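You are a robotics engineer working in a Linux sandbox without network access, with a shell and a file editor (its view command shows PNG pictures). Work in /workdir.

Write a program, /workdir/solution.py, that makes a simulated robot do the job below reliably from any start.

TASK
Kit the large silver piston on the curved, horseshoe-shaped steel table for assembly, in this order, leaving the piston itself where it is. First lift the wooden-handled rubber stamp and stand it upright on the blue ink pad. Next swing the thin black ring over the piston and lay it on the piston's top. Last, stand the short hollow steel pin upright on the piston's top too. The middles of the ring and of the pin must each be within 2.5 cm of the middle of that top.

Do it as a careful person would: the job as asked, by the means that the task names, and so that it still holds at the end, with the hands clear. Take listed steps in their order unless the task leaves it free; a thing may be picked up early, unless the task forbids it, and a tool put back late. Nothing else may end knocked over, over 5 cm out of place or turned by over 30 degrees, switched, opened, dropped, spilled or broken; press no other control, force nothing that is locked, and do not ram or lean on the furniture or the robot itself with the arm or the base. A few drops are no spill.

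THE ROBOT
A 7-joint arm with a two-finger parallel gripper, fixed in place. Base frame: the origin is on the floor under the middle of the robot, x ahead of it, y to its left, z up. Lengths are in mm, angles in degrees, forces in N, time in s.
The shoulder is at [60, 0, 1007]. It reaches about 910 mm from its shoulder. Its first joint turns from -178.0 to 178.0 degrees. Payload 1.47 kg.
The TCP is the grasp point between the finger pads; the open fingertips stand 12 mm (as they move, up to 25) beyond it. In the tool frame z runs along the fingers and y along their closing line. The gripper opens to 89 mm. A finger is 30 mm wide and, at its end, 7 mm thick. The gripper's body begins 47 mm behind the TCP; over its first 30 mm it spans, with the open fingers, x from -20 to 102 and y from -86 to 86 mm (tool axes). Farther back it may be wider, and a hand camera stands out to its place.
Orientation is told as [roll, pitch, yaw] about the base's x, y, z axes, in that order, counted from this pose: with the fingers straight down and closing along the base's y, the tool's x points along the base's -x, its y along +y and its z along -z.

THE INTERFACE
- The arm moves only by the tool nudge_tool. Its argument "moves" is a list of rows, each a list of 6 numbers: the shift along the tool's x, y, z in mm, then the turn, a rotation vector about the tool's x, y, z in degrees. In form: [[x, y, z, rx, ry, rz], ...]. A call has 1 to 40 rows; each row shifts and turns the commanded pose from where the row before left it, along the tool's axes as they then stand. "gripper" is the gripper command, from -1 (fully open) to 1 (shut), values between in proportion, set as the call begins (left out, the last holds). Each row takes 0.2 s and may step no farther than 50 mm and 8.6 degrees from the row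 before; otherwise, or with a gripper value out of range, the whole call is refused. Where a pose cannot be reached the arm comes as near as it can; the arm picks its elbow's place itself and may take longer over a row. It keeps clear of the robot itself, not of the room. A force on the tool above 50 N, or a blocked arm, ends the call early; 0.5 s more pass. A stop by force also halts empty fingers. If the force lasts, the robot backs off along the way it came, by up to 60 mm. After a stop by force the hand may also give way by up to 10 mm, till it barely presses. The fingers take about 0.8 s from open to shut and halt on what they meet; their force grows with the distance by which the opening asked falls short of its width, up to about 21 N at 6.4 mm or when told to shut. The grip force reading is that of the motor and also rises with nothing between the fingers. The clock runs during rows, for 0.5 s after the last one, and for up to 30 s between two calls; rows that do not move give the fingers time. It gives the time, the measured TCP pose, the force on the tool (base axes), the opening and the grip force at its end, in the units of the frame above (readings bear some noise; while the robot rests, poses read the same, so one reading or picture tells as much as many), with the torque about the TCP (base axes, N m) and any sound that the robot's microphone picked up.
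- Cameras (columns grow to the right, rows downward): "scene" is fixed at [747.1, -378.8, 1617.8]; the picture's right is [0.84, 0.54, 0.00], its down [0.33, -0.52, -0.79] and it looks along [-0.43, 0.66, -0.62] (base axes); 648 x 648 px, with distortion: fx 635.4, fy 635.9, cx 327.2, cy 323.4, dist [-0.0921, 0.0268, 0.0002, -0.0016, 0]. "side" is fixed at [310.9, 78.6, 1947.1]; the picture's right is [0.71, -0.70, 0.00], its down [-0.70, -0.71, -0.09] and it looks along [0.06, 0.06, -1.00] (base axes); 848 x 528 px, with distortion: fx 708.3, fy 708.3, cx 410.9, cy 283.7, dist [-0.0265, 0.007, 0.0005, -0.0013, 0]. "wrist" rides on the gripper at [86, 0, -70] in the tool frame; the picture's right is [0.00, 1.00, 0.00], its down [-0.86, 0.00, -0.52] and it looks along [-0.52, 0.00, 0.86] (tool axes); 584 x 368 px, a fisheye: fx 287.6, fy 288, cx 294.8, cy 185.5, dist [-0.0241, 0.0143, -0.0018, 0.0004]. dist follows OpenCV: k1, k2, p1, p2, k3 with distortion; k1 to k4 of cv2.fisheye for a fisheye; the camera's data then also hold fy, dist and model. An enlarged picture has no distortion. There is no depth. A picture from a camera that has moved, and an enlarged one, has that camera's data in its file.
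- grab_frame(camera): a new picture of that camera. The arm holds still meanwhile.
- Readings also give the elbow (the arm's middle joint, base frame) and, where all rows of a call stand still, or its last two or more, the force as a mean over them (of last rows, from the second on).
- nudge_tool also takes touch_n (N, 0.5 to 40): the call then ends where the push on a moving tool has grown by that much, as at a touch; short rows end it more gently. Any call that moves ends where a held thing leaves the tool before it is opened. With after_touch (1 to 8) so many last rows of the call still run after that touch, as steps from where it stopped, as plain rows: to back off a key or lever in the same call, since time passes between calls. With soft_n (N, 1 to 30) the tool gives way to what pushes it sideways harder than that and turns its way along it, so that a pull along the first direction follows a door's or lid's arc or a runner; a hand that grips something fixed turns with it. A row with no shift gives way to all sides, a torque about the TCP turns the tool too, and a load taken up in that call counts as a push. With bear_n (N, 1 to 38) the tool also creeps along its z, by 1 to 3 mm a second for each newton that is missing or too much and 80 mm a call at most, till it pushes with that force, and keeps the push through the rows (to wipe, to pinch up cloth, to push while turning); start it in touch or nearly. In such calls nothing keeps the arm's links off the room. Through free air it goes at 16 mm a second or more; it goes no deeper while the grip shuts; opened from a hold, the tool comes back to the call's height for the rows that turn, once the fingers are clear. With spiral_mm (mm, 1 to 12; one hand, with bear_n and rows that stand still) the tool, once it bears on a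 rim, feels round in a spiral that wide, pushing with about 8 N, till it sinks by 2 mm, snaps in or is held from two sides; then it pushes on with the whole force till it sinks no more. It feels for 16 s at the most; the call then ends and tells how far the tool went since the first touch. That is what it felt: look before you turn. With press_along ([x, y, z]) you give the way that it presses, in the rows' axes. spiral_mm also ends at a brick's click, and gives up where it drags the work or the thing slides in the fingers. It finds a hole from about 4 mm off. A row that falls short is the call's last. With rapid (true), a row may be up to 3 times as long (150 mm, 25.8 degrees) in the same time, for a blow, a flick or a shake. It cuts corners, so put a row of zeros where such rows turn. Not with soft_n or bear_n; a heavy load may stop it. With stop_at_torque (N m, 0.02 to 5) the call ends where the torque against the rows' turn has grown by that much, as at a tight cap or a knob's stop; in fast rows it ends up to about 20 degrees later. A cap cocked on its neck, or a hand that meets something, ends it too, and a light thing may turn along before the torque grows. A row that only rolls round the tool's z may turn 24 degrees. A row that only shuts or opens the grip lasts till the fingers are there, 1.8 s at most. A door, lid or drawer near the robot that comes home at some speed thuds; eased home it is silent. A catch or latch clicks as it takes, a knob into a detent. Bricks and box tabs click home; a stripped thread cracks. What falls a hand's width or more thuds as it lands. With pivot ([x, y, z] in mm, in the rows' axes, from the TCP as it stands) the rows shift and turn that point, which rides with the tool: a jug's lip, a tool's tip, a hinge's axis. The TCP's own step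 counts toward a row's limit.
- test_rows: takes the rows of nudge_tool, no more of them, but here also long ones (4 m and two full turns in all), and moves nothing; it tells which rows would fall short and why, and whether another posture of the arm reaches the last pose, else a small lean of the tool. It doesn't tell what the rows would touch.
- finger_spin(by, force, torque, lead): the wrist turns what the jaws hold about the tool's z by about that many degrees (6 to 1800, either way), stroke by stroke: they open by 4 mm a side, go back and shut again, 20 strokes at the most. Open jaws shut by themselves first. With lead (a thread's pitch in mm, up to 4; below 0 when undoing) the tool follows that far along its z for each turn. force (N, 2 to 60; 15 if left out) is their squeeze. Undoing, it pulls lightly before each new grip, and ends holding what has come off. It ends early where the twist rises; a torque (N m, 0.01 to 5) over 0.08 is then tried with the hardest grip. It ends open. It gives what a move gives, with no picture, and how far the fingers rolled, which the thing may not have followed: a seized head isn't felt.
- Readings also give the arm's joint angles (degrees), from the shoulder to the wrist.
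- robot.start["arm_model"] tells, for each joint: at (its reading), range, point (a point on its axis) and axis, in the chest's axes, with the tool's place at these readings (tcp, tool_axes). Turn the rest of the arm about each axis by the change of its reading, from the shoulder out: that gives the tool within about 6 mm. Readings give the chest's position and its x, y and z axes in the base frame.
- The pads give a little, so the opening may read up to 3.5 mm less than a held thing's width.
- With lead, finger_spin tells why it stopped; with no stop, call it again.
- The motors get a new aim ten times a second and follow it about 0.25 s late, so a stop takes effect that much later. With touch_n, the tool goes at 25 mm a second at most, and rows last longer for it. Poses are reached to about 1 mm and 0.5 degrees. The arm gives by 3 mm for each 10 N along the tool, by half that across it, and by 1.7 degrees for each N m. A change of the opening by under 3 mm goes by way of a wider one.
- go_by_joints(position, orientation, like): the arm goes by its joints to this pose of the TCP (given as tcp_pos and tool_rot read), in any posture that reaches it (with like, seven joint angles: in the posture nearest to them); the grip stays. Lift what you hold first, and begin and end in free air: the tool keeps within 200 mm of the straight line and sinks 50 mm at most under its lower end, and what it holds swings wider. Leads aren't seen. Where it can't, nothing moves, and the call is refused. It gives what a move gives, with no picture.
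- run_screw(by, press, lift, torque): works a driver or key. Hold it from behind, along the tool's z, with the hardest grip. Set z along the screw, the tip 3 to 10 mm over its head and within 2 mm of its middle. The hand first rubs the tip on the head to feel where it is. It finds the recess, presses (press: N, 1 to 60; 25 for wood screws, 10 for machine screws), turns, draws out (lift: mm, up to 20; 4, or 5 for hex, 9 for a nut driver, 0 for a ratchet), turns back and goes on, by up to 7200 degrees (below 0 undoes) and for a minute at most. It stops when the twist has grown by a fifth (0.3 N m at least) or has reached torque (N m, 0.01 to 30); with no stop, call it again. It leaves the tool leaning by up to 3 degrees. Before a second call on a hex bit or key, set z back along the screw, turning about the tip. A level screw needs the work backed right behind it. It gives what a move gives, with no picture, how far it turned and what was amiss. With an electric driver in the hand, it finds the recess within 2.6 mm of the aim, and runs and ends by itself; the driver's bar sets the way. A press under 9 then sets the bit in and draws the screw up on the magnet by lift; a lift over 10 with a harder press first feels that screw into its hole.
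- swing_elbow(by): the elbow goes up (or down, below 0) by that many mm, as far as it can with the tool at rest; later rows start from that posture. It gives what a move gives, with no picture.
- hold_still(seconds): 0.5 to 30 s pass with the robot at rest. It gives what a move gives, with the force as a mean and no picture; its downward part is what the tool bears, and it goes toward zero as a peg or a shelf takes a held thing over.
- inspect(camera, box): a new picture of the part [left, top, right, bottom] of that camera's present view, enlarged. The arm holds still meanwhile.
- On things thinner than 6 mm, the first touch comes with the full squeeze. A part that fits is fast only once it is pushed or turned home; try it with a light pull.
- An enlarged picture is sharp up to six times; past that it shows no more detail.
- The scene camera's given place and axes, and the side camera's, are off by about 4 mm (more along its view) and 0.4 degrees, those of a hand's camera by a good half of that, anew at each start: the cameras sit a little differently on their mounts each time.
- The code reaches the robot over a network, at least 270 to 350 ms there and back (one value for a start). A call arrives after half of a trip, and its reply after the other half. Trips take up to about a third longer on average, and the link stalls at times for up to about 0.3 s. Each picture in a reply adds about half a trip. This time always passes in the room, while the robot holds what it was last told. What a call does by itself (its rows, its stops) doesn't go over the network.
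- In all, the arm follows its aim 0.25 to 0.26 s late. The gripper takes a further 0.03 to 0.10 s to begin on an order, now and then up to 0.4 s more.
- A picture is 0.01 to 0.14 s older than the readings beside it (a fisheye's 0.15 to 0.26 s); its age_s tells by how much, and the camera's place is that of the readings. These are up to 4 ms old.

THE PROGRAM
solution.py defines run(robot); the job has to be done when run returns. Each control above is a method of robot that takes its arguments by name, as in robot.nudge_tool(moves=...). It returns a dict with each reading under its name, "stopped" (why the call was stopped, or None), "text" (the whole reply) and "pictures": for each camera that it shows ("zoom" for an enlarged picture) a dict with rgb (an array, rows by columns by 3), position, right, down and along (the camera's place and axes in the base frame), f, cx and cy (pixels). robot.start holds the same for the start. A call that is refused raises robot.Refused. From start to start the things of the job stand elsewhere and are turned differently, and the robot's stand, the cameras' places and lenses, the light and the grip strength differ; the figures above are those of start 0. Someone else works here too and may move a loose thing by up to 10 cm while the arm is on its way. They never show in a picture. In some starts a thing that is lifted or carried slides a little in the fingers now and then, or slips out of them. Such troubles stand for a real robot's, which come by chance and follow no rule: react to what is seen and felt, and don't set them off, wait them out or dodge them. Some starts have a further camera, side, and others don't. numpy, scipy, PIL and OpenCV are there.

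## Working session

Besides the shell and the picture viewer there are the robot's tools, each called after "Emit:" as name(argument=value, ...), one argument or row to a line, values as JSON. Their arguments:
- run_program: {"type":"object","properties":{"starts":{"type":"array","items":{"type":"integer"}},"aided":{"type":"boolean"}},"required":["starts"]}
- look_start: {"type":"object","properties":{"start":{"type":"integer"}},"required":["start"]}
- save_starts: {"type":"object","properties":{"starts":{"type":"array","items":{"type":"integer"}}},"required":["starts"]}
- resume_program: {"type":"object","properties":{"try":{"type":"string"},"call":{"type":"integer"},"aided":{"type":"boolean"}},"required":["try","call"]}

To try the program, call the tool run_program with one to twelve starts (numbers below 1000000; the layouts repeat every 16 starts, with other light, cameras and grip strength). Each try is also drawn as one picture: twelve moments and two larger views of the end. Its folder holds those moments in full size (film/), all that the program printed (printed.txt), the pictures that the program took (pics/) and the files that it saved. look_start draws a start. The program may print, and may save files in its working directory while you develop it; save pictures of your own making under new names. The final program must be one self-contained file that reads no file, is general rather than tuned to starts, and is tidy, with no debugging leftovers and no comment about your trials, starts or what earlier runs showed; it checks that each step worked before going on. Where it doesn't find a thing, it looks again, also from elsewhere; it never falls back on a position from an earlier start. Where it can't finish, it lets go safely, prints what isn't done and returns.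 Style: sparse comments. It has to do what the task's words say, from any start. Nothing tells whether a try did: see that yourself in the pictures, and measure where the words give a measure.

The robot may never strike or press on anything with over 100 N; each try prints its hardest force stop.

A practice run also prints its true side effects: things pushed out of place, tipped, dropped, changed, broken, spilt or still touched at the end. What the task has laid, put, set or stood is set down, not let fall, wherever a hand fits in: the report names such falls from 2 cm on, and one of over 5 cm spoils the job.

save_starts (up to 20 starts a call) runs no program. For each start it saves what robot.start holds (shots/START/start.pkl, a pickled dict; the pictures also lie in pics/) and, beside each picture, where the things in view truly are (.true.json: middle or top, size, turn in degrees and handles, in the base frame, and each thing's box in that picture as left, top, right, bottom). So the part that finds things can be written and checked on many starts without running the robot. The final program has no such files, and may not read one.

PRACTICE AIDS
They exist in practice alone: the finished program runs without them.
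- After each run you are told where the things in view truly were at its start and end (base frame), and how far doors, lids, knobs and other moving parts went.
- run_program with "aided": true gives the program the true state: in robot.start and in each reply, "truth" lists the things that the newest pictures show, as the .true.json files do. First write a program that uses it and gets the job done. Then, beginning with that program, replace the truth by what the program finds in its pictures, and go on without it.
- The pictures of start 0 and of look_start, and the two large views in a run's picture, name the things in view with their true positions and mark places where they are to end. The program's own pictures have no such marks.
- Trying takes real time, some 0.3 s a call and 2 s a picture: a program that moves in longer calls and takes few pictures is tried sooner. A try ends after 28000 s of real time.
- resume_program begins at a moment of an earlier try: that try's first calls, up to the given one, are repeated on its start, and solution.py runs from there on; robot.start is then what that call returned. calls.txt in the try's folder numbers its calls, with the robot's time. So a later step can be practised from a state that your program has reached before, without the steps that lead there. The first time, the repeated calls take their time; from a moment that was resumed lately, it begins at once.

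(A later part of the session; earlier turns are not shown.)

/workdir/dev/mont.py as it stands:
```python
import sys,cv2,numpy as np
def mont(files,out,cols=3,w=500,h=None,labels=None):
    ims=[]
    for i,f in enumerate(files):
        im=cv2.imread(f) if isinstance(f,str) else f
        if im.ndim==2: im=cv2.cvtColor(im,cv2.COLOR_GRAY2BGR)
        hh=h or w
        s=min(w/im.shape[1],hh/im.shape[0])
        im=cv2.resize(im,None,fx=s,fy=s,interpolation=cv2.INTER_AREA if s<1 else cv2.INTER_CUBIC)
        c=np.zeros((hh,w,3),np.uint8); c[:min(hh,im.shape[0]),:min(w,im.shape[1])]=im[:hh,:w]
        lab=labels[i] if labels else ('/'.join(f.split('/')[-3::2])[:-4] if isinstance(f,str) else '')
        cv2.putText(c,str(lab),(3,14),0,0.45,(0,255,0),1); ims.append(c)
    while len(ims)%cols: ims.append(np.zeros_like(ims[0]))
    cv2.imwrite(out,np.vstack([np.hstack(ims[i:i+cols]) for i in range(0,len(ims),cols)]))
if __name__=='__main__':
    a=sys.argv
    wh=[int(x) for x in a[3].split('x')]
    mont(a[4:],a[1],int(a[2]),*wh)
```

View /workdir/view/m.png

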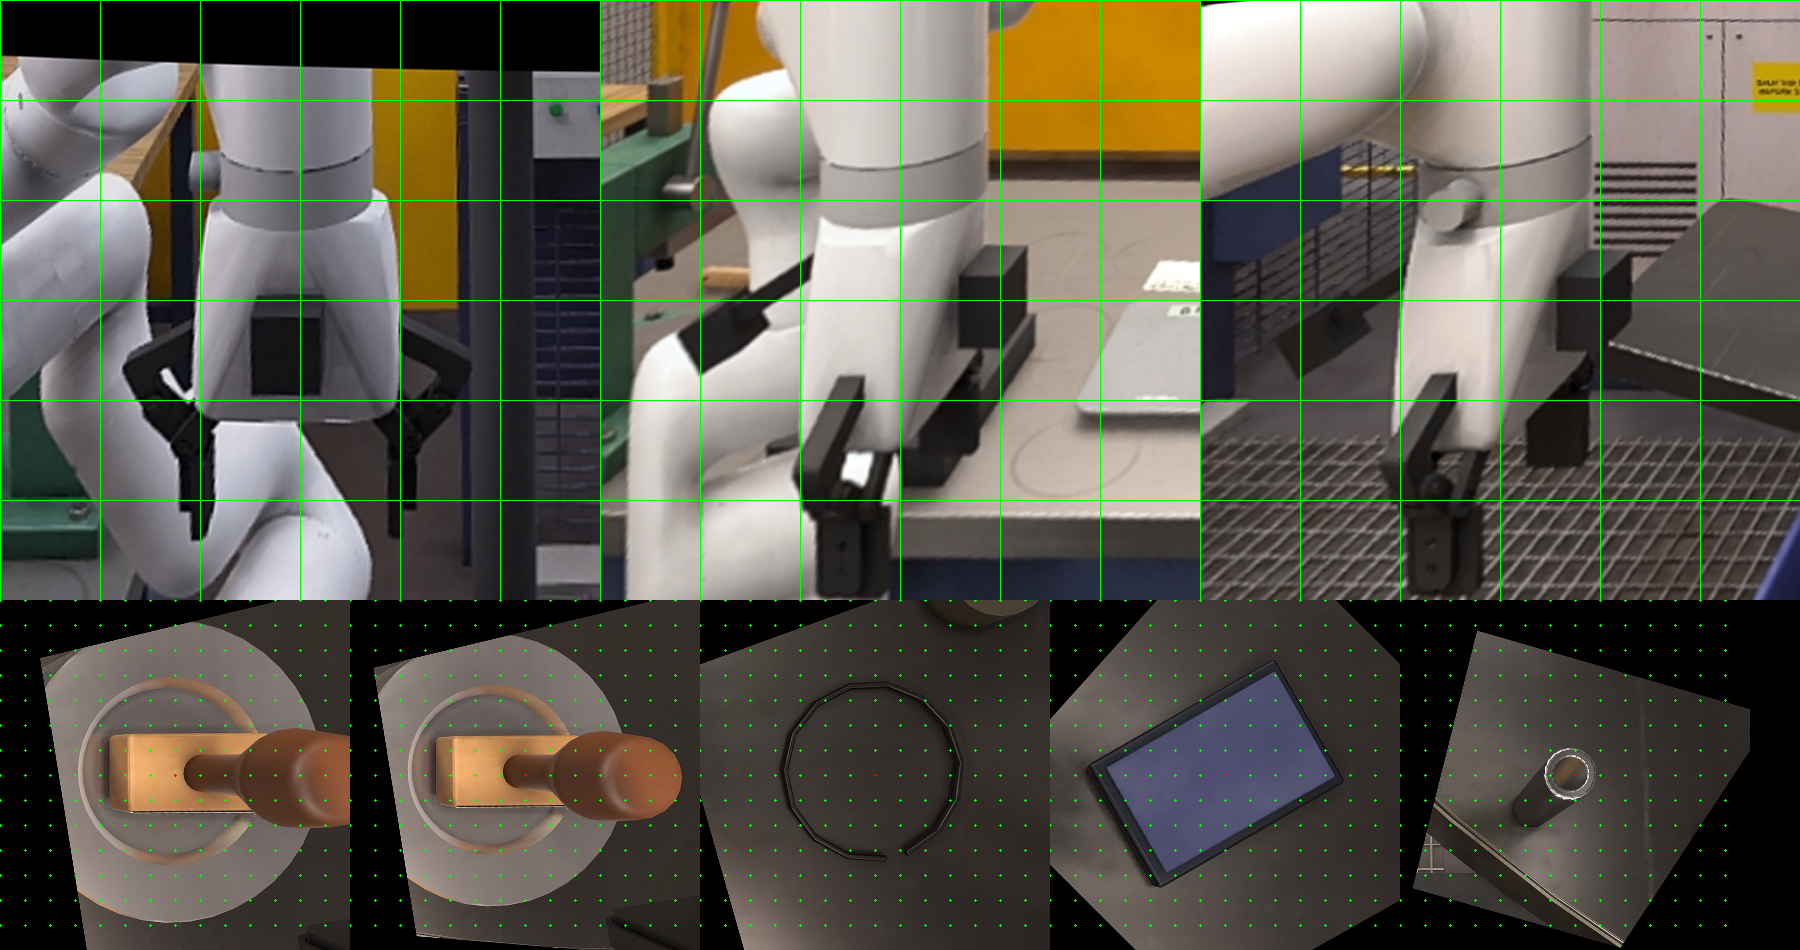

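```bash
cd /workdir; df -h . | tail -1; cat > dev/aided1.py <<'EOF'
import json
import numpy as np
from scipy.spatial.transform import Rotation as Rot

DOWN = np.diag([-1.0, 1.0, -1.0])
OPEN = 88.9
LOG = []

def wrap(a): return (a + 180) % 360 - 180
def axes(yaw): return Rot.from_euler('z', yaw, degrees=True).as_matrix() @ DOWN
def tip(w): return np.sqrt(55**2 - (35.5 - (OPEN - w) / 2)**2) - 30.0
def azim(p): return np.degrees(np.arctan2(p[1], p[0] - 60))

def project(c, P):
    d = np.asarray(P, float) - c['position']
    x, y, z = d @ c['right'], d @ c['down'], d @ c['along']
    r = np.hypot(x, y) + 1e-9; th = np.arctan2(r, z); k = c['dist']
    s = th * (1 + k[0]*th**2 + k[1]*th**4 + k[2]*th**6 + k[3]*th**8) / r
    return np.stack([c['cx'] + c['f'] * x * s, c['cy'] + c['fy'] * y * s], -1)

class Arm:
    def __init__(s, robot):
        s.robot = robot; s.T = {}; s.n = 0
        s.note(robot.start, 'start')
    def note(s, r, tag=''):
        if 'tcp_pos' in r:
            s.r = r
            s.p = np.array(r['tcp_pos']); s.R = Rot.from_euler('xyz', r['tool_rot'], degrees=True).as_matrix() @ DOWN
            s.yaw = r['tool_rot'][2]; s.w = r['grip_width']
            extra = [l for l in r['text'].split('\n') if l.split(':')[0] not in ('t','tcp_pos','tool_rot','force','torque','grip_width','finger_force','joint angles','elbow','chest position','chest axes',"joints allow a turn about the tool's z of")]
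            print(s.n, tag, r['t'], r['tcp_pos'], r['tool_rot'], 'F', r['force'], 'w', r['grip_width'], r['finger_force'], 'j7', r['joint angles'][6], r['stopped'], extra)
        for t in r.get('truth', []):
            o = s.T.get(t['name'])
            if o and 'tilt' in t and (np.abs(np.subtract(o['centre'], t['centre'])).max() > 1.1 or o['tilt'] != t['tilt']):
                print('      ', t['name'], t['centre'], t['yaw'], t['tilt'], 'rel', np.round(np.subtract(t['centre'], s.p), 1))
            s.T[t['name']] = t
        for k, c in r.get('pictures', {}).items():
            LOG.append(dict(tag=tag, cam=k, position=list(map(float, c['position'])), f=c['f'], cx=c['cx'], cy=c['cy'], truth=dict(s.T), tcp=list(s.p), yaw=s.yaw, w=s.w))
        s.n += 1
        return r
    def go(s, p, yaw=None, step=30, tag='go', **kw):
        p = np.asarray(p, float)
        dy = 0 if yaw is None else yaw - s.yaw
        n = max(1, int(np.ceil(np.linalg.norm(p - s.p) / step)), int(np.ceil(abs(dy) / 7)))
        rows = []; R = s.R; q = s.p
        for i in range(1, n + 1):
            R2 = axes(s.yaw + dy * i / n); q2 = s.p + (p - s.p) * i / n
            rows.append([*map(float, R.T @ (q2 - q)), *map(float, Rot.from_matrix(R.T @ R2).as_rotvec(degrees=True))])
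            R, q = R2, q2
        for i in range(0, n, 40):
            r = s.robot.nudge_tool(moves=rows[i:i + 40], **kw)
        return s.note(r, tag)
    def grip(s, w):
        return s.note(s.robot.nudge_tool(moves=[[0] * 6] * 4, gripper=1 - 2 * w / OPEN), 'grip')
    def j7(s, p, yaw):
        return s.r['joint angles'][6] + wrap(azim(p) - azim(s.p)) - (yaw - s.yaw)
    def look(s, tag, P=None, half=70):
        c = s.note(s.robot.grab_frame(camera='wrist'), tag)['pictures']['wrist']
        if P is not None:
            u, v = project(c, P)
            h = min(180, half * 288 / np.linalg.norm(P - c['position']))
            v = np.clip(v, h, 367 - h)
            s.note(s.robot.inspect(camera='wrist', box=[int(u - h), int(v - h), int(u + h), int(v + h)]), tag)

SIZE = {'rubber stamp': 31, 'ink pad': 54, 'piston ring': 38, 'large piston': 63, 'piston pin': 11}

def clearance(a, p, yaw, w, skip):
    R = axes(yaw); best = 60
    boxes = [(-15, 15, w / 2 + 8, -tip(w)), (-15, 15, w / 2 + 19, 14 - tip(w)), (-18, 18, w / 2 + 42, 42 - tip(w)), (-22, 110, 86, 47), (-65, 110, 86, 77)]
    for n, rad in SIZE.items():
        if n in skip: continue
        t = a.T[n]; d = R.T @ (np.array(t['centre']) - p)
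        for x0, x1, y1, h in boxes:
            dx = np.hypot(max(x0 - d[0], d[0] - x1, 0), max(abs(d[1]) - y1, 0)) - rad
            best = min(best, max(dx, p[2] + h - t['foot_top_z'][1]))
    return best

def choose(a, p, w, skip, yaws=None):
    ys = np.arange(a.yaw - 360, a.yaw + 360, 5.0) if yaws is None else [yaws + 180 * k for k in range(-4, 5)]
    ys = [y for y in ys if abs(a.j7(p, y)) < 150]
    return max(ys, key=lambda y: min(clearance(a, p, y, w, skip), 30) * 10 - abs(y - a.yaw) * 0.1 - max(0, abs(a.j7(p, y)) - 110))

def travel(a, p, yaw, z):
    dy = yaw - a.yaw
    a.go([*a.p[:2], max(z, a.p[2])], tag='up')
    a.go([*p[:2], max(z, p[2])], a.yaw + dy, tag='over')
    a.go(p, tag='hover')

def cen(a, n): return np.array(a.T[n]['centre'])

def pick(a, n):
    w0, dz = {'rubber stamp': (60, 17), 'piston ring': (86, 11), 'piston pin': (60, 20)}[n]
    a.grip(w0)
    for k in range(4):
        c = cen(a, n); g = c + [0, 0, dz]
        yaw = choose(a, g, w0, [n], a.T[n]['yaw'] if n == 'rubber stamp' else None)
        top = a.T[n]['foot_top_z'][1]
        travel(a, [*c[:2], top + 100], yaw, 1190)
        a.look('hover ' + n, c)
        if np.linalg.norm(cen(a, n) - c) > 3: continue
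        a.go([*c[:2], top + 35])
        a.look('near ' + n, c)
        if np.linalg.norm(cen(a, n) - c) > 3: continue
        if n == 'piston ring':
            a.go(g - [0, 0, 6], step=4, touch_n=2.5, tag='touch')
            a.look('at ' + n, c)
            a.go(a.p + [0, 0, tip(71) - tip(w0) + 0.3])
        else:
            a.go(g, step=5, touch_n=4)
            a.look('at ' + n, c)
        if np.linalg.norm(cen(a, n) - c) > 3: continue
        a.grip(0)
        a.go(a.p + [0, 0, 15], step=5, tag='lift')
        a.look('held ' + n, c + [0, 0, 15])
        return a.w > 10

def place(a, n, on):
    off = a.p[2] - a.T[n]['foot_top_z'][0]
    for k in range(3):
        c = cen(a, on); top = a.T[on]['foot_top_z'][1]
        g = np.array([*c[:2], top + off])
        yaw = choose(a, g, a.w + 20, [n, on], a.T[on]['yaw'] if n == 'rubber stamp' else None)
        travel(a, g + [0, 0, 50], yaw, 1100 + off)
        a.look('carry ' + n, np.array([*c[:2], top]), 90)
        if a.w < 10: return False
        if np.linalg.norm(cen(a, on) - c) > 3: continue
        a.go(g + [0, 0, 15])
        a.go(g - [0, 0, 8], step=2, touch_n=2.5, tag='touch')
        a.grip(min(OPEN, a.w + 25))
        a.go(a.p + [0, 0, 80], step=15)
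        a.grip(OPEN)
        a.look('placed ' + n, np.array([*c[:2], top + 20]), 90)
        return True

def run(robot):
    a = Arm(robot)
    for n, on in (('rubber stamp', 'ink pad'), ('piston ring', 'large piston'), ('piston pin', 'large piston')):
        for k in range(3):
            a.note(robot.grab_frame(camera='scene'), 'scene')
            if a.T[n]['tilt'] > 20 or a.T[n]['centre'][2] < 900:
                print('FALLEN', n); break
            if pick(a, n) and place(a, n, on): break
            print('LOST', n)
    a.go([*a.p[:2], 1230])
    json.dump(LOG, open('log.json', 'w'))
EOF
cp dev/aided1.py solution.py
```

```text
/dev/vda        252G  1.5G   80G   2% /
```

Emit:
run_program(
  starts=[0],
  aided=true,
)

```text
start 0: the program ran to its end; ended at 149 s after 113 calls; force stops 0; side effects: none; picture: runs/003_start0/film.png
truly, at the start (base frame, mm): rubber stamp middle [615.0, 105.0, 1103.0], turned 0.0 degrees; ink pad middle [266.0, 219.0, 951.0], turned 29.0 degrees; piston ring middle [447.0, 122.0, 947.0], turned -75.0 degrees; large piston middle [615.0, 105.0, 1007.0], turned 25.0 degrees; piston pin middle [121.0, 239.0, 975.0], turned -107.0 degrees
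truly, at the end (base frame, mm): rubber stamp middle [264.0, 216.0, 993.0], turned -13.0 degrees; ink pad middle [266.0, 219.0, 951.0], turned 29.0 degrees; piston ring middle [463.0, 150.0, 947.0], turned -74.0 degrees; large piston middle [615.0, 105.0, 1007.0], turned 25.0 degrees; piston pin middle [616.0, 106.0, 1097.0], turned -162.0 degrees
ne []
91 go 117.8 [120.1, 238.4, 1040.4] [-0.1, 0.0, -21.2] F [-0.2, 0.6, 0.9] w 60.4 0.1 j7 -97.5 None []
94 go 121.7 [122.3, 238.6, 995.0] [0.0, 0.0, -21.2] F [-0.5, 0.0, -0.5] w 60.4 0.1 j7 -98.5 None []
97 grip 125.0 [122.2, 238.5, 995.1] [0.0, 0.0, -21.3] F [0.3, -0.1, 0.1] w 21.9 20.6 j7 -98.5 None ['mean force: [0.08, 0.04, -0.01]']
98 lift 126.4 [121.3, 238.6, 1011.0] [0.0, 0.0, -21.3] F [0.6, 0.5, -0.9] w 21.9 21.0 j7 -98.2 None []
       piston pin [120.0, 239.0, 991.0] -107.0 0 rel [ -1.3   0.4 -20. ]
101 up 129.3 [123.1, 239.3, 1150.2] [-0.1, 0.0, -21.3] F [0.5, 0.2, -0.9] w 21.9 21.0 j7 -96.8 None []
       piston pin [122.0, 240.0, 1130.0] -107.0 0 rel [ -1.1   0.7 -20.2]
102 over 133.8 [613.7, 103.0, 1167.4] [0.1, 0.2, -76.7] F [-0.9, 0.6, -1.6] w 21.9 20.8 j7 -96.4 None []
       piston pin [613.0, 105.0, 1147.0] -162.0 0 rel [ -0.7   2.  -20.4]
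103 hover 134.8 [614.7, 105.3, 1169.8] [0.1, 0.2, -76.7] F [0.0, 0.0, -1.2] w 21.9 21.7 j7 -96.2 None []
       piston pin [614.0, 107.0, 1150.0] -162.0 0 rel [ -0.7   1.7 -19.8]
106 go 137.1 [614.4, 104.8, 1135.5] [0.0, -0.2, -76.6] F [-1.0, 0.7, -0.5] w 21.9 20.7 j7 -96.1 None []
       piston pin [614.0, 106.0, 1116.0] -162.0 0 rel [ -0.4   1.2 -19.5]
107 touch 140.4 [616.4, 104.8, 1117.2] [-0.1, -0.2, -76.6] F [0.1, -0.4, 0.0] w 21.9 20.8 j7 -96.1 stopped in row 12: the force on the tool changed by as much as was asked; the commanded pose now lies on the row's line, as far along as the tool got ["stopped in row 12: the force on the tool changed by as much as was asked; the commanded pose now lies on the row's line, as far along as the tool got"]
       piston pin [616.0, 106.0, 1097.0] -162.0 0 rel [ -0.4   1.2 -20.2]
108 grip 142.4 [616.4, 104.8, 1117.2] [-0.1, -0.2, -76.6] F [-0.5, -0.6, 0.1] w 47.2 0.1 j7 -96.1 None ['mean force: [-0.15, 0.0, 0.15]']
       piston pin [616.0, 106.0, 1097.0] -162.0 2 rel [ -0.4   1.2 -20.2]
109 go 144.5 [615.9, 104.5, 1185.2] [0.0, 0.2, -76.6] F [0.0, -0.8, 0.1] w 47.2 0.1 j7 -95.0 None ['out of reach, approached as far as the arm can: row 6 (row 6: the arm is stretched; short by 11.0 mm and 0.0 degrees)']
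110 grip 146.5 [615.5, 104.5, 1184.9] [-0.1, 0.2, -76.6] F [0.1, 0.0, -0.2] w 88.9 0.1 j7 -95.0 None ['mean force: [-0.01, -0.04, 0.19]']
113 go 148.7 [614.3, 103.6, 1187.1] [-0.1, 0.2, -76.6] F [-0.5, -0.6, 0.1] w 88.9 0.0 j7 -95.2 None ['out of reach, approached as far as the arm can: row 1 (row 1: the arm is stretched; short by 22.0 mm and 0.0 degrees)']
```

```bash
cd /workdir/runs/003_start0; head -90 printed.txt | cut -c1-230 | sed 's/; the commanded pose.*//'
```

```text
0 start 0.0 [393.4, 243.5, 1223.9] [0.0, 0.0, 0.0] F [0.3, 0.2, -0.2] w 88.8 0.0 j7 -143.8 None []
2 grip 2.5 [393.4, 243.5, 1223.9] [0.0, 0.0, 0.0] F [0.7, 0.2, -0.4] w 60.0 0.0 j7 -143.8 None ['mean force: [0.0, 0.17, -0.15]']
3 up 3.5 [393.4, 243.5, 1223.9] [0.0, 0.0, 0.0] F [-0.6, 0.8, 0.2] w 60.0 0.0 j7 -143.8 None ['mean force: [0.29, -0.11, 0.28]']
4 over 8.6 [563.3, 136.6, 1232.0] [0.2, 0.0, -138.3] F [-0.5, -1.0, -0.1] w 60.0 0.0 j7 -28.7 None ['out of reach, approached as far as the arm can: row 21 (row 21: the arm is stretched; short by 11.0 mm and 7.0 degrees)']
5 hover 9.6 [564.3, 135.0, 1230.9] [0.2, -0.1, -138.2] F [0.3, -0.6, 0.3] w 60.0 0.0 j7 -29.0 None ['out of reach, approached as far as the arm can: row 1 (row 1: the arm is stretched; short by 19.0 mm and 0.0 degrees)']
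8 go 12.5 [614.7, 103.6, 1173.9] [-0.3, 0.0, -138.2] F [0.4, 0.0, -0.2] w 60.0 0.2 j7 -32.9 None []
11 go 16.6 [615.4, 107.5, 1120.4] [0.2, 0.2, -138.3] F [-0.7, 0.3, 1.0] w 60.0 0.0 j7 -32.4 None []
14 grip 19.7 [615.6, 107.4, 1120.3] [0.2, 0.2, -138.3] F [0.9, -0.5, 1.6] w 28.8 20.7 j7 -32.4 None ['mean force: [-0.04, -0.08, 0.05]']
       rubber stamp [614.0, 106.0, 1103.0] 0.0 1 rel [ -1.6  -1.4 -17.3]
15 lift 21.1 [615.4, 107.0, 1134.5] [-0.3, -0.2, -138.2] F [-0.1, -0.5, -0.2] w 28.8 21.0 j7 -32.6 None []
       rubber stamp [614.0, 105.0, 1117.0] 0.0 1 rel [ -1.4  -2.  -17.5]
18 up 23.4 [614.9, 107.6, 1153.4] [0.2, 0.2, -138.3] F [-0.1, -0.2, -0.5] w 28.8 20.8 j7 -32.4 None []
       rubber stamp [614.0, 106.0, 1136.0] 0.0 1 rel [ -0.9  -1.6 -17.4]
19 over 27.0 [265.9, 218.0, 1152.1] [0.0, -0.2, -151.0] F [0.6, 0.6, -0.7] w 28.8 20.8 j7 10.4 None []
       rubber stamp [264.0, 217.0, 1135.0] -13.0 1 rel [ -1.9  -1.  -17.1]
20 hover 28.6 [266.7, 220.8, 1059.4] [0.0, 0.2, -151.0] F [0.0, 0.8, -0.8] w 28.8 20.8 j7 10.6 None []
       rubber stamp [265.0, 220.0, 1042.0] -13.0 1 rel [ -1.7  -0.8 -17.4]
23 go 30.9 [265.4, 218.9, 1026.0] [0.1, 0.0, -151.0] F [-0.1, 0.5, 0.0] w 28.8 21.0 j7 10.4 None []
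       rubber stamp [264.0, 218.0, 1009.0] -13.0 1 rel [ -1.4  -0.9 -17. ]
24 touch 33.7 [266.1, 218.4, 1010.7] [0.1, -0.1, -151.0] F [-0.2, 0.0, 0.5] w 28.8 20.4 j7 10.3 stopped in row 10: the force on the tool changed by as much as was asked
       rubber stamp [264.0, 217.0, 993.0] -13.0 1 rel [ -2.1  -1.4 -17.7]
25 grip 35.8 [266.1, 218.4, 1010.7] [0.1, -0.1, -151.0] F [-0.8, 0.0, 0.2] w 54.1 0.1 j7 10.2 None ['mean force: [0.0, -0.07, 0.13]']
       rubber stamp [264.0, 216.0, 993.0] -13.0 0 rel [ -2.1  -2.4 -17.7]
26 go 37.8 [266.0, 217.7, 1090.7] [0.1, 0.0, -151.1] F [0.0, -0.2, -0.5] w 54.1 0.0 j7 10.4 None []
27 grip 39.9 [265.9, 217.9, 1090.7] [-0.4, -0.1, -151.0] F [-0.6, -0.3, 0.0] w 89.0 0.0 j7 10.1 None ['mean force: [0.1, 0.1, -0.04]']
31 grip 43.1 [265.9, 217.9, 1090.7] [-0.4, -0.1, -151.0] F [0.0, -0.6, 0.4] w 86.1 0.0 j7 10.1 None ['mean force: [0.07, -0.04, -0.06]']
32 up 44.7 [266.4, 216.1, 1191.0] [0.1, 0.0, -151.1] F [0.0, -0.4, -0.1] w 86.1 0.1 j7 10.8 None []
33 over 49.4 [445.7, 124.4, 1188.4] [0.1, -0.2, -26.1] F [-0.5, 0.4, -0.2] w 86.1 0.1 j7 -132.4 None []
34 hover 51.3 [447.8, 122.3, 1049.8] [-0.1, 0.1, -26.2] F [-0.1, -0.5, -1.0] w 86.1 0.1 j7 -130.6 None []
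37 go 53.8 [446.5, 121.5, 985.3] [-0.1, 0.0, -26.2] F [-0.2, -0.5, 0.6] w 86.1 0.1 j7 -130.9 None []
40 touch 57.6 [447.9, 121.8, 958.6] [0.0, 0.0, -26.2] F [0.6, 0.7, 1.0] w 86.1 0.8 j7 -131.5 stopped in row 9: the force on the tool changed by as much as was asked
43 go 59.6 [447.2, 121.7, 963.3] [0.0, 0.0, -26.2] F [0.0, 0.7, -0.3] w 86.1 0.1 j7 -131.3 None []
44 grip 61.5 [449.6, 120.5, 973.2] [-0.4, -0.2, -26.5] F [-0.8, -1.8, 5.5] w 0.0 14.6 j7 -130.9 stopped in row 4: the held thing left the tool
       piston ring [463.0, 149.0, 947.0] -74.0 0 rel [ 13.4  28.5 -26.2]
45 lift 63.0 [448.3, 121.3, 985.3] [0.5, -0.1, -26.5] F [0.9, 0.1, -0.4] w 0.0 15.3 j7 -131.1 None []
LOST piston ring
49 grip 67.0 [448.5, 121.3, 985.6] [0.5, -0.1, -26.5] F [-0.3, 0.2, 0.6] w 86.3 0.1 j7 -131.1 None ['mean force: [0.06, 0.03, -0.03]']
50 up 69.3 [449.2, 122.6, 1190.8] [0.0, 0.1, -26.5] F [-0.1, 0.3, 0.5] w 86.3 0.0 j7 -132.8 None []
51 over 70.6 [461.8, 150.3, 1190.1] [-0.4, -0.2, -21.2] F [1.0, 0.8, -0.7] w 86.3 0.1 j7 -136.6 None []
52 hover 72.4 [463.9, 148.7, 1049.6] [0.1, 0.1, -21.3] F [-0.1, 0.3, 0.7] w 86.3 0.0 j7 -135.5 None []
55 go 74.9 [463.8, 149.6, 984.9] [0.1, 0.2, -21.3] F [0.1, -0.5, -0.2] w 86.3 0.0 j7 -135.9 None []
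58 touch 77.9 [463.9, 149.9, 974.1] [0.2, 0.1, -21.2] F [-0.8, -0.4, 1.7] w 86.3 0.1 j7 -136.0 stopped in row 5: the force on the tool changed by as much as was asked
61 go 79.9 [463.0, 150.7, 978.4] [-0.1, -0.3, -21.2] F [0.2, 0.6, -0.5] w 86.3 0.0 j7 -135.3 None []
62 grip 82.4 [462.7, 150.2, 978.7] [-0.1, -0.2, -21.2] F [-0.5, -0.3, -0.3] w 0.0 17.6 j7 -135.5 None ['mean force: [-0.02, 0.13, 0.4]']
63 lift 83.8 [462.2, 151.1, 994.0] [-0.1, -0.2, -21.2] F [0.1, -0.4, -0.2] w 0.0 16.5 j7 -135.2 None []
LOST piston ring
67 grip 87.9 [462.3, 151.1, 993.9] [-0.1, -0.2, -21.2] F [0.1, 0.2, -0.7] w 86.2 0.1 j7 -135.3 None ['mean force: [0.0, -0.18, -0.01]']
68 up 90.1 [463.6, 150.1, 1189.5] [-0.1, -0.2, -21.2] F [-0.7, 0.3, 0.3] w 86.2 0.0 j7 -137.0 None []
69 over 91.2 [463.5, 150.6, 1190.3] [0.2, 0.2, -21.2] F [0.2, -1.0, -0.2] w 86.2 0.0 j7 -137.2 None []
70 hover 93.0 [463.0, 149.6, 1050.4] [-0.2, 0.0, -21.2] F [0.8, 0.7, 0.6] w 86.2 0.2 j7 -135.7 None []
73 go 95.5 [462.2, 151.6, 984.5] [0.1, 0.4, -21.3] F [-0.3, -1.0, 0.4] w 86.2 0.0 j7 -136.1 None []
76 touch 98.3 [463.0, 150.3, 974.6] [0.0, -0.1, -21.2] F [0.1, 1.0, 1.7] w 86.2 0.4 j7 -136.1 stopped in row 5: the force on the tool changed by as much as was asked
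79 go 100.5 [462.4, 149.9, 979.2] [-0.1, -0.1, -21.2] F [0.2, -0.8, 0.3] w 86.2 0.1 j7 -135.9 None []
80 grip 102.9 [462.4, 149.8, 979.3] [0.1, -0.1, -21.2] F [-0.2, 0.9, 0.1] w 0.0 17.1 j7 -136.0 None ['mean force: [0.05, 0.08, 0.21]']
81 lift 104.4 [462.3, 149.9, 993.7] [0.1, -0.1, -21.2] F [0.0, 0.2, -0.2] w 0.0 17.3 j7 -135.9 None []
LOST piston ring
85 grip 108.2 [462.3, 150.0, 993.6] [0.1, -0.1, -21.2] F [-0.4, 0.4, 0.6] w 60.4 0.1 j7 -135.9 None ['mean force: [0.06, -0.03, -0.15]']
86 up 110.4 [464.0, 151.0, 1191.0] [0.0, 0.0, -21.2] F [0.5, -1.1, -0.6] w 60.4 0.1 j7 -137.2 None []
87 over 113.8 [118.7, 239.9, 1188.1] [-0.1, -0.1, -21.2] F [0.7, -0.4, 0.9] w 60.4 0.1 j7 -96.4 None []
88 hover 115.3 [121.7, 239.8, 1106.7] [-0.1, 0.0, -21.2] F [0.6, 0.4, -0.3] w 60.4 0.0 j7 -97.4 None []
91 go 117.8 [120.1, 238.4, 1040.4] [-0.1, 0.0, -21.2] F [-0.2, 0.6, 0.9] w 60.4 0.1 j7 -97.5 None []
94 go 121.7 [122.3, 238.6, 995.0] [0.0, 0.0, -21.2] F [-0.5, 0.0, -0.5] w 60.4 0.1 j7 -98.5 None []
97 grip 125.0 [122.2, 238.5, 995.1] [0.0, 0.0, -21.3] F [0.3, -0.1, 0.1] w 21.9 20.6 j7 -98.5 None ['mean force: [0.08, 0.04, -0.01]']
98 lift 126.4 [121.3, 238.6, 1011.0] [0.0, 0.0, -21.3] F [0.6, 0.5, -0.9] w 21.9 21.0 j7 -98.2 None []
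       piston pin [120.0, 239.0, 991.0] -107.0 0 rel [ -1.3   0.4 -20. ]
101 up 129.3 [123.1, 239.3, 1150.2] [-0.1, 0.0, -21.3] F [0.5, 0.2, -0.9] w 21.9 21.0 j7 -96.8 None []
       piston pin [122.0, 240.0, 1130.0] -107.0 0 rel [ -1.1   0.7 -20.2]
102 over 133.8 [613.7, 103.0, 1167.4] [0.1, 0.2, -76.7] F [-0.9, 0.6, -1.6] w 21.9 20.8 j7 -96.4 None []
       piston pin [613.0, 105.0, 1147.0] -162.0 0 rel [ -0.7   2.  -20.4]
103 hover 134.8 [614.7, 105.3, 1169.8] [0.1, 0.2, -76.7] F [0.0, 0.0, -1.2] w 21.9 21.7 j7 -96.2 None []
       piston pin [614.0, 107.0, 1150.0] -162.0 0 rel [ -0.7   1.7 -19.8]
106 go 137.1 [614.4, 104.8, 1135.5] [0.0, -0.2, -76.6] F [-1.0, 0.7, -0.5] w 21.9 20.7 j7 -96.1 None []
       piston pin [614.0, 106.0, 1116.0] -162.0 0 rel [ -0.4   1.2 -19.5]
107 touch 140.4 [616.4, 104.8, 1117.2] [-0.1, -0.2, -76.6] F [0.1, -0.4, 0.0] w 21.9 20.8 j7 -96.1 stopped in row 12: the force on the tool changed by as much as was asked
       piston pin [616.0, 106.0, 1097.0] -162.0 0 rel [ -0.4   1.2 -20.2]
108 grip 142.4 [616.4, 104.8, 1117.2] [-0.1, -0.2, -76.6] F [-0.5, -0.6, 0.1] w 47.2 0.1 j7 -96.1 None ['mean force: [-0.15, 0.0, 0.15]']
       piston pin [616.0, 106.0, 1097.0] -162.0 2 rel [ -0.4   1.2 -20.2]
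109 go 144.5 [615.9, 104.5, 1185.2] [0.0, 0.2, -76.6] F [0.0, -0.8, 0.1] w 47.2 0.1 j7 -95.0 None ['out of reach, approached as far as the arm can: row 6 (row 6: the arm is stretched; short by 11.0 mm and 0.0 degrees)']
110 grip 146.5 [615.5, 104.5, 1184.9] [-0.1, 0.2, -76.6] F [0.1, 0.0, -0.2] w 88.9 0.1 j7 -95.0 None ['mean force: [-0.01, -0.04, 0.19]']
113 go 148.7 [614.3, 103.6, 1187.1] [-0.1, 0.2, -76.6] F [-0.5, -0.6, 0.1] w 88.9 0.0 j7 -95.2 None ['out of reach, approached as far as the arm can: row 1 (row 1: the arm is stretched; short by 22.0 mm and 0.0 degrees)']
```

```bash
cd /workdir; python3 - <<'EOF'
src=open('dev/aided1.py').read()
head=src[:src.index('class Arm')]
head=head.replace("def axes(yaw): return Rot.from_euler('z', yaw, degrees=True).as_matrix() @ DOWN",
"def axes(h, lean=0): return Rot.from_euler('yz', [lean, h + 180], degrees=True).as_matrix() @ DOWN")
arm='''
SKIP = ('t','tcp_pos','tool_rot','force','torque','grip_width','finger_force','joint angles','elbow','chest position','chest axes',"joints allow a turn about the tool's z of")
class Arm:
    def __init__(s, robot):
        s.robot = robot; s.T = {}; s.n = 0
        s.note(robot.start, 'start')
        s.sync(); s.h = s.heading()
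    def heading(s): return np.degrees(np.arctan2(s.R[1, 0], s.R[0, 0]))
    def sync(s):
        s.cp, s.cR = s.p.copy(), s.R.copy()
        s.lean = np.degrees(np.arcsin(s.R[2, 0]))
    def note(s, r, tag=''):
        if 'tcp_pos' in r:
            s.r = r
            s.p = np.array(r['tcp_pos']); s.R = Rot.from_euler('xyz', r['tool_rot'], degrees=True).as_matrix() @ DOWN
            s.w = r['grip_width']
            extra = [l[:110] for l in r['text'].split('\\n') if l.split(':')[0] not in SKIP]
            print(s.n, tag, r['t'], r['tcp_pos'], r['tool_rot'], 'Fz', r['force'][2], 'w', r['grip_width'], r['finger_force'], 'j7', r['joint angles'][6], extra)
        for t in r.get('truth', []):
            o = s.T.get(t['name'])
            if o and 'tilt' in t and (np.abs(np.subtract(o['centre'], t['centre'])).max() > 1.1 or o['tilt'] != t['tilt']):
                print('      ', t['name'], t['centre'], t['yaw'], t['tilt'], 'rel', np.round(np.subtract(t['centre'], s.p), 1))
            s.T[t['name']] = t
        for k, c in r.get('pictures', {}).items():
            LOG.append(dict(tag=tag, cam=k, position=list(map(float, c['position'])), f=c['f'], cx=c['cx'], cy=c['cy'], truth=dict(s.T), tcp=list(s.p), R=s.R.tolist(), w=s.w))
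        s.n += 1
        return r
    def rows(s, p, h, lean, step):
        n = max(1, int(np.ceil(np.linalg.norm(p - s.cp) / step)), int(np.ceil(np.hypot(h - s.h, lean - s.lean) / 7)))
        rows = []; R = s.cR; q = s.cp
        for i in range(1, n + 1):
            R2 = axes(s.h + (h - s.h) * i / n, s.lean + (lean - s.lean) * i / n); q2 = s.cp + (p - s.cp) * i / n
            rows.append([*map(float, R.T @ (q2 - q)), *map(float, Rot.from_matrix(R.T @ R2).as_rotvec(degrees=True))])
            R, q = R2, q2
        return rows
    def go(s, p, h=None, lean=None, step=30, tag='go', **kw):
        p = np.asarray(p, float)
        h = s.h if h is None else h; lean = s.lean if lean is None else lean
        rows = s.rows(p, h, lean, step)
        for i in range(0, len(rows), 40):
            r = s.note(s.robot.nudge_tool(moves=rows[i:i + 40], **kw), tag)
            if r['stopped'] or 'out of reach' in r['text']: break
        if r['stopped'] and 'on the row' in r['stopped'] and h == s.h and lean == s.lean:
            d = (p - s.cp) / np.linalg.norm(p - s.cp)
            s.cp = s.cp + d * ((s.p - s.cp) @ d)
        elif r['stopped'] or 'out of reach' in r['text']:
            s.sync(); s.h += wrap(s.heading() - s.h)
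        else:
            s.cp, s.cR, s.h, s.lean = p, axes(h, lean), h, lean
        return r
    def grip(s, w, **kw):
        r = s.note(s.robot.nudge_tool(moves=[[0] * 6] * 4, gripper=float(1 - 2 * w / OPEN), **kw), 'grip')
        if r['stopped'] or kw: s.sync()
        return r
    def j7(s, p, h):
        return s.r['joint angles'][6] + wrap(azim(p) - azim(s.p)) - (h - s.h)
    def outward(s, p):
        return s.h + s.j7(p, s.h)
    def look(s, tag, P=None, half=70):
        c = s.note(s.robot.grab_frame(camera='wrist'), tag)['pictures']['wrist']
        if P is not None:
            u, v = project(c, P)
            h = min(180, half * 288 / np.linalg.norm(P - c['position']))
            v = np.clip(v, h, 367 - h); u = np.clip(u, h, 583 - h)
            s.note(s.robot.inspect(camera='wrist', box=[int(u - h), int(v - h), int(u + h), int(v + h)]), tag)

def cen(a, n): return np.array(a.T[n]['centre'])
'''
open('dev/base.py','w').write(head+arm)
EOF
cat dev/base.py > solution.py; cat >> solution.py <<'EOF'

def run(robot):
    a = Arm(robot); n = 'piston ring'
    c = cen(a, n)
    print(robot.test_rows(moves=a.rows(np.array([700., 100, 1200]), 0, 0, 4000)[:1] + [[-400, 0, 0, 0, 0, 0]]))
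    print(robot.test_rows(moves=[[10, 0, 0, 0, 0, 0]]))
    h = a.outward(c) + 45
    a.go([*c[:2], 1150], h)
    for w0, up in ((86, 0), (86, 2), (82, 0), (82, 1), (80, 0)):
        c = cen(a, n)
        a.grip(w0)
        a.go([*c[:2], 975])
        a.go([*c[:2], 950], step=3, touch_n=2.5, tag='touch')
        print('cmd', a.cp)
        if up: a.go(a.cp + [0, 0, up])
        a.grip(0)
        a.go(a.cp + [0, 0, 30], step=10, tag='lift')
        a.look('held', cen(a, n))
        if a.w > 10:
            a.go(a.cp - [0, 0, 40], step=4, touch_n=2.5, tag='touch')
        a.grip(86)
        a.go(a.cp + [0, 0, 30], step=10, tag='lift')
    json.dump(LOG, open('log.json', 'w'))
EOF
```

```text
(no output)
```

Emit:
run_program(
  starts=[0],
  aided=true,
)

```text
start 0: the program ran to its end; ended at 86 s after 55 calls; force stops 0; side effects: none; picture: runs/004_start0/film.png
truly, at the start (base frame, mm): rubber stamp middle [615.0, 105.0, 1103.0], turned 0.0 degrees; ink pad middle [266.0, 219.0, 951.0], turned 29.0 degrees; piston ring middle [447.0, 122.0, 947.0], turned -75.0 degrees; large piston middle [615.0, 105.0, 1007.0], turned 25.0 degrees; piston pin middle [121.0, 239.0, 975.0], turned -107.0 degrees
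truly, at the end (base frame, mm): rubber stamp middle [615.0, 105.0, 1103.0], turned 0.0 degrees; ink pad middle [266.0, 219.0, 951.0], turned 29.0 degrees; piston ring middle [450.0, 121.0, 947.0], turned -74.0 degrees; large piston middle [615.0, 105.0, 1007.0], turned 25.0 degrees; piston pin middle [121.0, 239.0, 975.0], turned -107.0 degrees; small piston middle [450.0, -310.0, 932.0], turned -10.0 degrees
 53.2 [449.7, 121.4, 992.7] [0.0, 0.1, -117.3] Fz -0.6 w 86.6 0.0 j7 -45.1 []
33 grip 55.1 [449.8, 120.9, 992.7] [0.0, 0.0, -117.3] Fz 0.0 w 82.4 0.1 j7 -45.1 ['mean force: [0.05, 0.03, 0.03]']
34 go 56.1 [449.0, 120.7, 975.7] [0.0, 0.0, -117.3] Fz -0.5 w 82.4 0.0 j7 -45.1 []
35 touch 58.5 [449.4, 119.3, 959.8] [0.0, 0.0, -117.3] Fz 0.7 w 82.4 0.4 j7 -45.3 ['stopped in row 8: the force on the tool changed by as much as was asked; the commanded pose now lies on the ro']
cmd [449.  120.  959.8]
36 go 59.6 [449.4, 119.3, 960.8] [0.0, 0.0, -117.3] Fz 0.4 w 82.4 0.1 j7 -45.3 []
37 grip 61.5 [449.7, 119.5, 962.3] [0.0, 0.1, -117.3] Fz 4.3 w 75.6 21.3 j7 -45.3 ['mean force: [-1.1, -0.34, 3.34]']
38 lift 62.9 [449.8, 119.7, 991.2] [0.0, 0.1, -117.3] Fz -0.8 w 75.6 20.3 j7 -45.3 []
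       piston ring [450.0, 120.0, 976.0] -75.0 0 rel [  0.2   0.3 -15.2]
41 touch 66.6 [449.4, 120.7, 962.4] [0.0, 0.1, -117.3] Fz 1.4 w 75.6 20.1 j7 -45.2 ['stopped in row 9: the force on the tool changed by as much as was asked; the commanded pose now lies on the ro']
       piston ring [449.0, 121.0, 947.0] -75.0 0 rel [ -0.4   0.3 -15.4]
42 grip 68.4 [449.4, 120.7, 962.4] [0.0, 0.1, -117.3] Fz -0.1 w 86.7 0.1 j7 -45.2 ['mean force: [0.08, 0.17, -0.03]']
43 lift 69.9 [449.0, 120.6, 993.5] [0.0, 0.1, -117.3] Fz -0.5 w 86.7 0.0 j7 -45.2 []
44 grip 71.7 [448.9, 120.5, 993.3] [0.0, 0.1, -117.3] Fz -0.2 w 80.6 0.0 j7 -45.2 ['mean force: [0.0, -0.1, -0.04]']
45 go 72.8 [450.5, 121.4, 976.3] [0.0, 0.1, -117.3] Fz -0.8 w 80.6 0.1 j7 -45.2 []
46 touch 75.1 [451.1, 120.6, 960.3] [0.0, 0.1, -117.3] Fz 0.0 w 80.6 0.2 j7 -45.3 ['stopped in row 7: the force on the tool changed by as much as was asked; the commanded pose now lies on the ro']
cmd [450.  121.  960.3]
47 grip 77.3 [451.0, 120.9, 962.6] [0.0, 0.2, -117.3] Fz 3.4 w 75.7 19.7 j7 -45.4 ['mean force: [0.51, 0.59, 3.04]']
48 lift 78.8 [451.8, 120.2, 990.6] [0.1, 0.2, -117.3] Fz -0.2 w 75.7 19.8 j7 -45.4 []
       piston ring [452.0, 120.0, 975.0] -74.0 0 rel [  0.2  -0.2 -15.6]
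51 touch 82.5 [450.5, 120.9, 962.5] [0.0, 0.1, -117.3] Fz 0.0 w 75.7 19.9 j7 -45.4 ['stopped in row 9: the force on the tool changed by as much as was asked; the commanded pose now lies on the ro']
       piston ring [450.0, 121.0, 947.0] -74.0 0 rel [ -0.5   0.1 -15.5]
52 grip 84.3 [450.5, 120.9, 962.5] [0.0, 0.1, -117.3] Fz -0.2 w 86.4 0.1 j7 -45.4 ['mean force: [0.01, 0.01, 0.21]']
53 lift 85.8 [450.0, 121.2, 992.2] [0.1, 0.2, -117.3] Fz 0.8 w 86.4 0.0 j7 -45.3 []
```

```bash
cd /workdir/runs/004_start0; head -42 printed.txt | cut -c1-700 | sed 's/; the commanded pose.*//' | sed "s/'truth.*//"; cd /workdir; python3 dev/mont.py view/m.png 2 600x400 $(ls runs/004_start0/pics/*wrist.png | sed -n 2p) $(ls runs/004_start0/pics/*zoom.png | sed -n 1p)
```

```text
0 start 0.0 [393.4, 243.5, 1223.9] [0.0, 0.0, 0.0] Fz -0.2 w 88.8 0.0 j7 -143.8 []
{'stopped': None, 'text': 'would fall short: row 2 (row 2: the arm is stretched; short by 260.0 mm and 0.0 degrees; no clear posture reaches the last pose from here)', 'would fall short': 'row 2 (row 2: the arm is stretched; short by 260.0 mm and 0.0 degrees; no clear posture reaches the last pose from here)', 
{'stopped': None, 'text': 'every row is in reach', 'every row is in reach': '', 
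1 go 4.8 [447.2, 121.0, 1150.2] [-0.1, 0.0, -117.5] Fz 0.4 w 88.8 0.1 j7 -44.7 []
2 grip 6.5 [447.1, 121.3, 1150.1] [-0.1, 0.0, -117.3] Fz -0.8 w 85.7 0.0 j7 -44.8 ['mean force: [-0.03, 0.05, -0.05]']
3 go 8.5 [446.4, 121.6, 974.9] [-0.2, -0.1, -117.3] Fz -0.9 w 85.7 0.0 j7 -44.8 []
4 touch 11.0 [447.1, 121.9, 958.6] [0.0, 0.0, -117.3] Fz 0.9 w 85.7 0.6 j7 -44.7 ['stopped in row 8: the force on the tool changed by as much as was asked
cmd [447.  122.  958.6]
5 grip 12.8 [447.5, 122.3, 962.3] [0.0, 0.2, -117.3] Fz 7.3 w 75.3 21.0 j7 -44.8 ['mean force: [-0.71, 0.22, 6.04]']
6 lift 14.3 [446.7, 121.9, 987.8] [0.0, 0.1, -117.3] Fz -0.2 w 75.3 20.9 j7 -44.7 []
       piston ring [447.0, 122.0, 973.0] -75.0 0 rel [  0.3   0.1 -14.8]
9 touch 17.9 [448.0, 121.6, 962.6] [0.0, 0.1, -117.3] Fz 0.0 w 75.3 20.4 j7 -45.0 ['stopped in row 9: the force on the tool changed by as much as was asked
       piston ring [448.0, 121.0, 947.0] -75.0 0 rel [  0.   -0.6 -15.6]
10 grip 19.7 [447.6, 122.2, 962.5] [0.0, 0.1, -117.3] Fz -0.3 w 85.4 0.1 j7 -44.8 ['mean force: [-0.09, 0.04, 0.11]']
11 lift 21.2 [447.0, 122.0, 993.6] [0.1, 0.2, -117.3] Fz -0.3 w 85.4 0.0 j7 -44.8 []
12 grip 22.8 [447.3, 122.0, 993.1] [0.0, 0.1, -117.3] Fz -0.5 w 85.4 0.0 j7 -44.8 ['mean force: [0.11, 0.05, -0.36]']
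13 go 24.0 [448.6, 120.4, 974.8] [-0.1, 0.1, -117.4] Fz -0.1 w 85.4 0.1 j7 -45.1 []
14 touch 26.4 [448.4, 120.7, 958.7] [0.0, 0.1, -117.3] Fz -0.2 w 85.4 0.1 j7 -45.1 ['stopped in row 8: the force on the tool changed by as much as was asked
cmd [448.  121.  958.7]
15 go 27.5 [448.3, 120.9, 959.6] [0.0, 0.1, -117.3] Fz -0.5 w 85.4 0.0 j7 -45.1 []
16 grip 29.5 [448.5, 121.2, 962.6] [0.0, 0.3, -117.3] Fz 3.2 w 75.5 20.2 j7 -45.1 ['mean force: [0.05, 0.6, 2.64]']
17 lift 31.0 [448.9, 120.9, 990.2] [-0.1, 0.0, -117.3] Fz 0.0 w 75.5 20.5 j7 -45.0 []
       piston ring [449.0, 121.0, 975.0] -75.0 0 rel [  0.1   0.1 -15.2]
20 touch 34.7 [448.6, 121.0, 962.8] [-0.1, -0.1, -117.3] Fz 0.4 w 75.5 20.2 j7 -45.0 ['stopped in row 9: the force on the tool changed by as much as was asked
       piston ring [449.0, 121.0, 947.0] -75.0 0 rel [  0.4   0.  -15.8]
21 grip 36.5 [448.6, 121.0, 962.8] [-0.1, -0.1, -117.3] Fz 0.4 w 85.6 0.1 j7 -45.0 ['mean force: [-0.07, 0.18, 0.15]']
22 lift 38.0 [448.7, 120.0, 992.0] [0.0, 0.0, -117.3] Fz -0.6 w 85.6 0.0 j7 -45.1 []
23 grip 39.6 [448.6, 119.9, 991.8] [-0.1, -0.1, -117.3] Fz -0.2 w 81.5 0.0 j7 -45.1 ['mean force: [0.0, 0.12, -0.17]']
24 go 40.7 [449.0, 120.2, 973.6] [-0.1, -0.1, -117.3] Fz -0.4 w 81.5 0.0 j7 -45.1 []
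25 touch 42.9 [449.1, 121.0, 960.1] [0.0, -0.1, -117.3] Fz 0.9 w 81.5 0.2 j7 -45.0 ['stopped in row 7: the force on the tool changed by as much as was asked
cmd [449.  121.  960.1]
26 grip 44.8 [449.6, 121.0, 962.4] [0.0, 0.0, -117.3] Fz 3.0 w 75.3 20.8 j7 -45.1 ['mean force: [-1.24, -0.19, 3.42]']
27 lift 46.3 [449.3, 121.1, 990.5] [0.0, 0.1, -117.3] Fz -0.3 w 75.3 20.9 j7 -45.1 []
       piston ring [449.0, 121.0, 975.0] -75.0 0 rel [ -0.3  -0.1 -15.5]
30 touch 49.9 [449.7, 120.9, 962.4] [0.0, 0.0, -117.3] Fz 1.1 w 75.3 20.4 j7 -45.2 ['stopped in row 9: the force on the tool changed by as much as was asked
       piston ring [449.0, 120.0, 947.0] -75.0 0 rel [ -0.7  -0.9 -15.4]
31 grip 51.8 [450.4, 121.1, 962.4] [0.0, 0.0, -117.3] Fz -0.1 w 86.6 0.1 j7 -45.1 ['mean force: [-0.22, 0.0, 0.0]']
32 lift 53.2 [449.7, 121.4, 992.7] [0.0, 0.1, -117.3] Fz -0.6 w 86.6 0.0 j7 -45.1 []
33 grip 55.1 [449.8, 120.9, 992.7] [0.0, 0.0, -117.3] Fz 0.0 w 82.4 0.1 j7 -45.1 ['mean force: [0.05, 0.03, 0.03]']
34 go 56.1 [449.0, 120.7, 975.7] [0.0, 0.0, -117.3] Fz -0.5 w 82.4 0.0 j7 -45.1 []
35 touch 58.5 [449.4, 119.3, 959.8] [0.0, 0.0, -117.3] Fz 0.7 w 82.4 0.4 j7 -45.3 ['stopped in row 8: the force on the tool changed by as much as was asked
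cmd [449.  120.  959.8]
```

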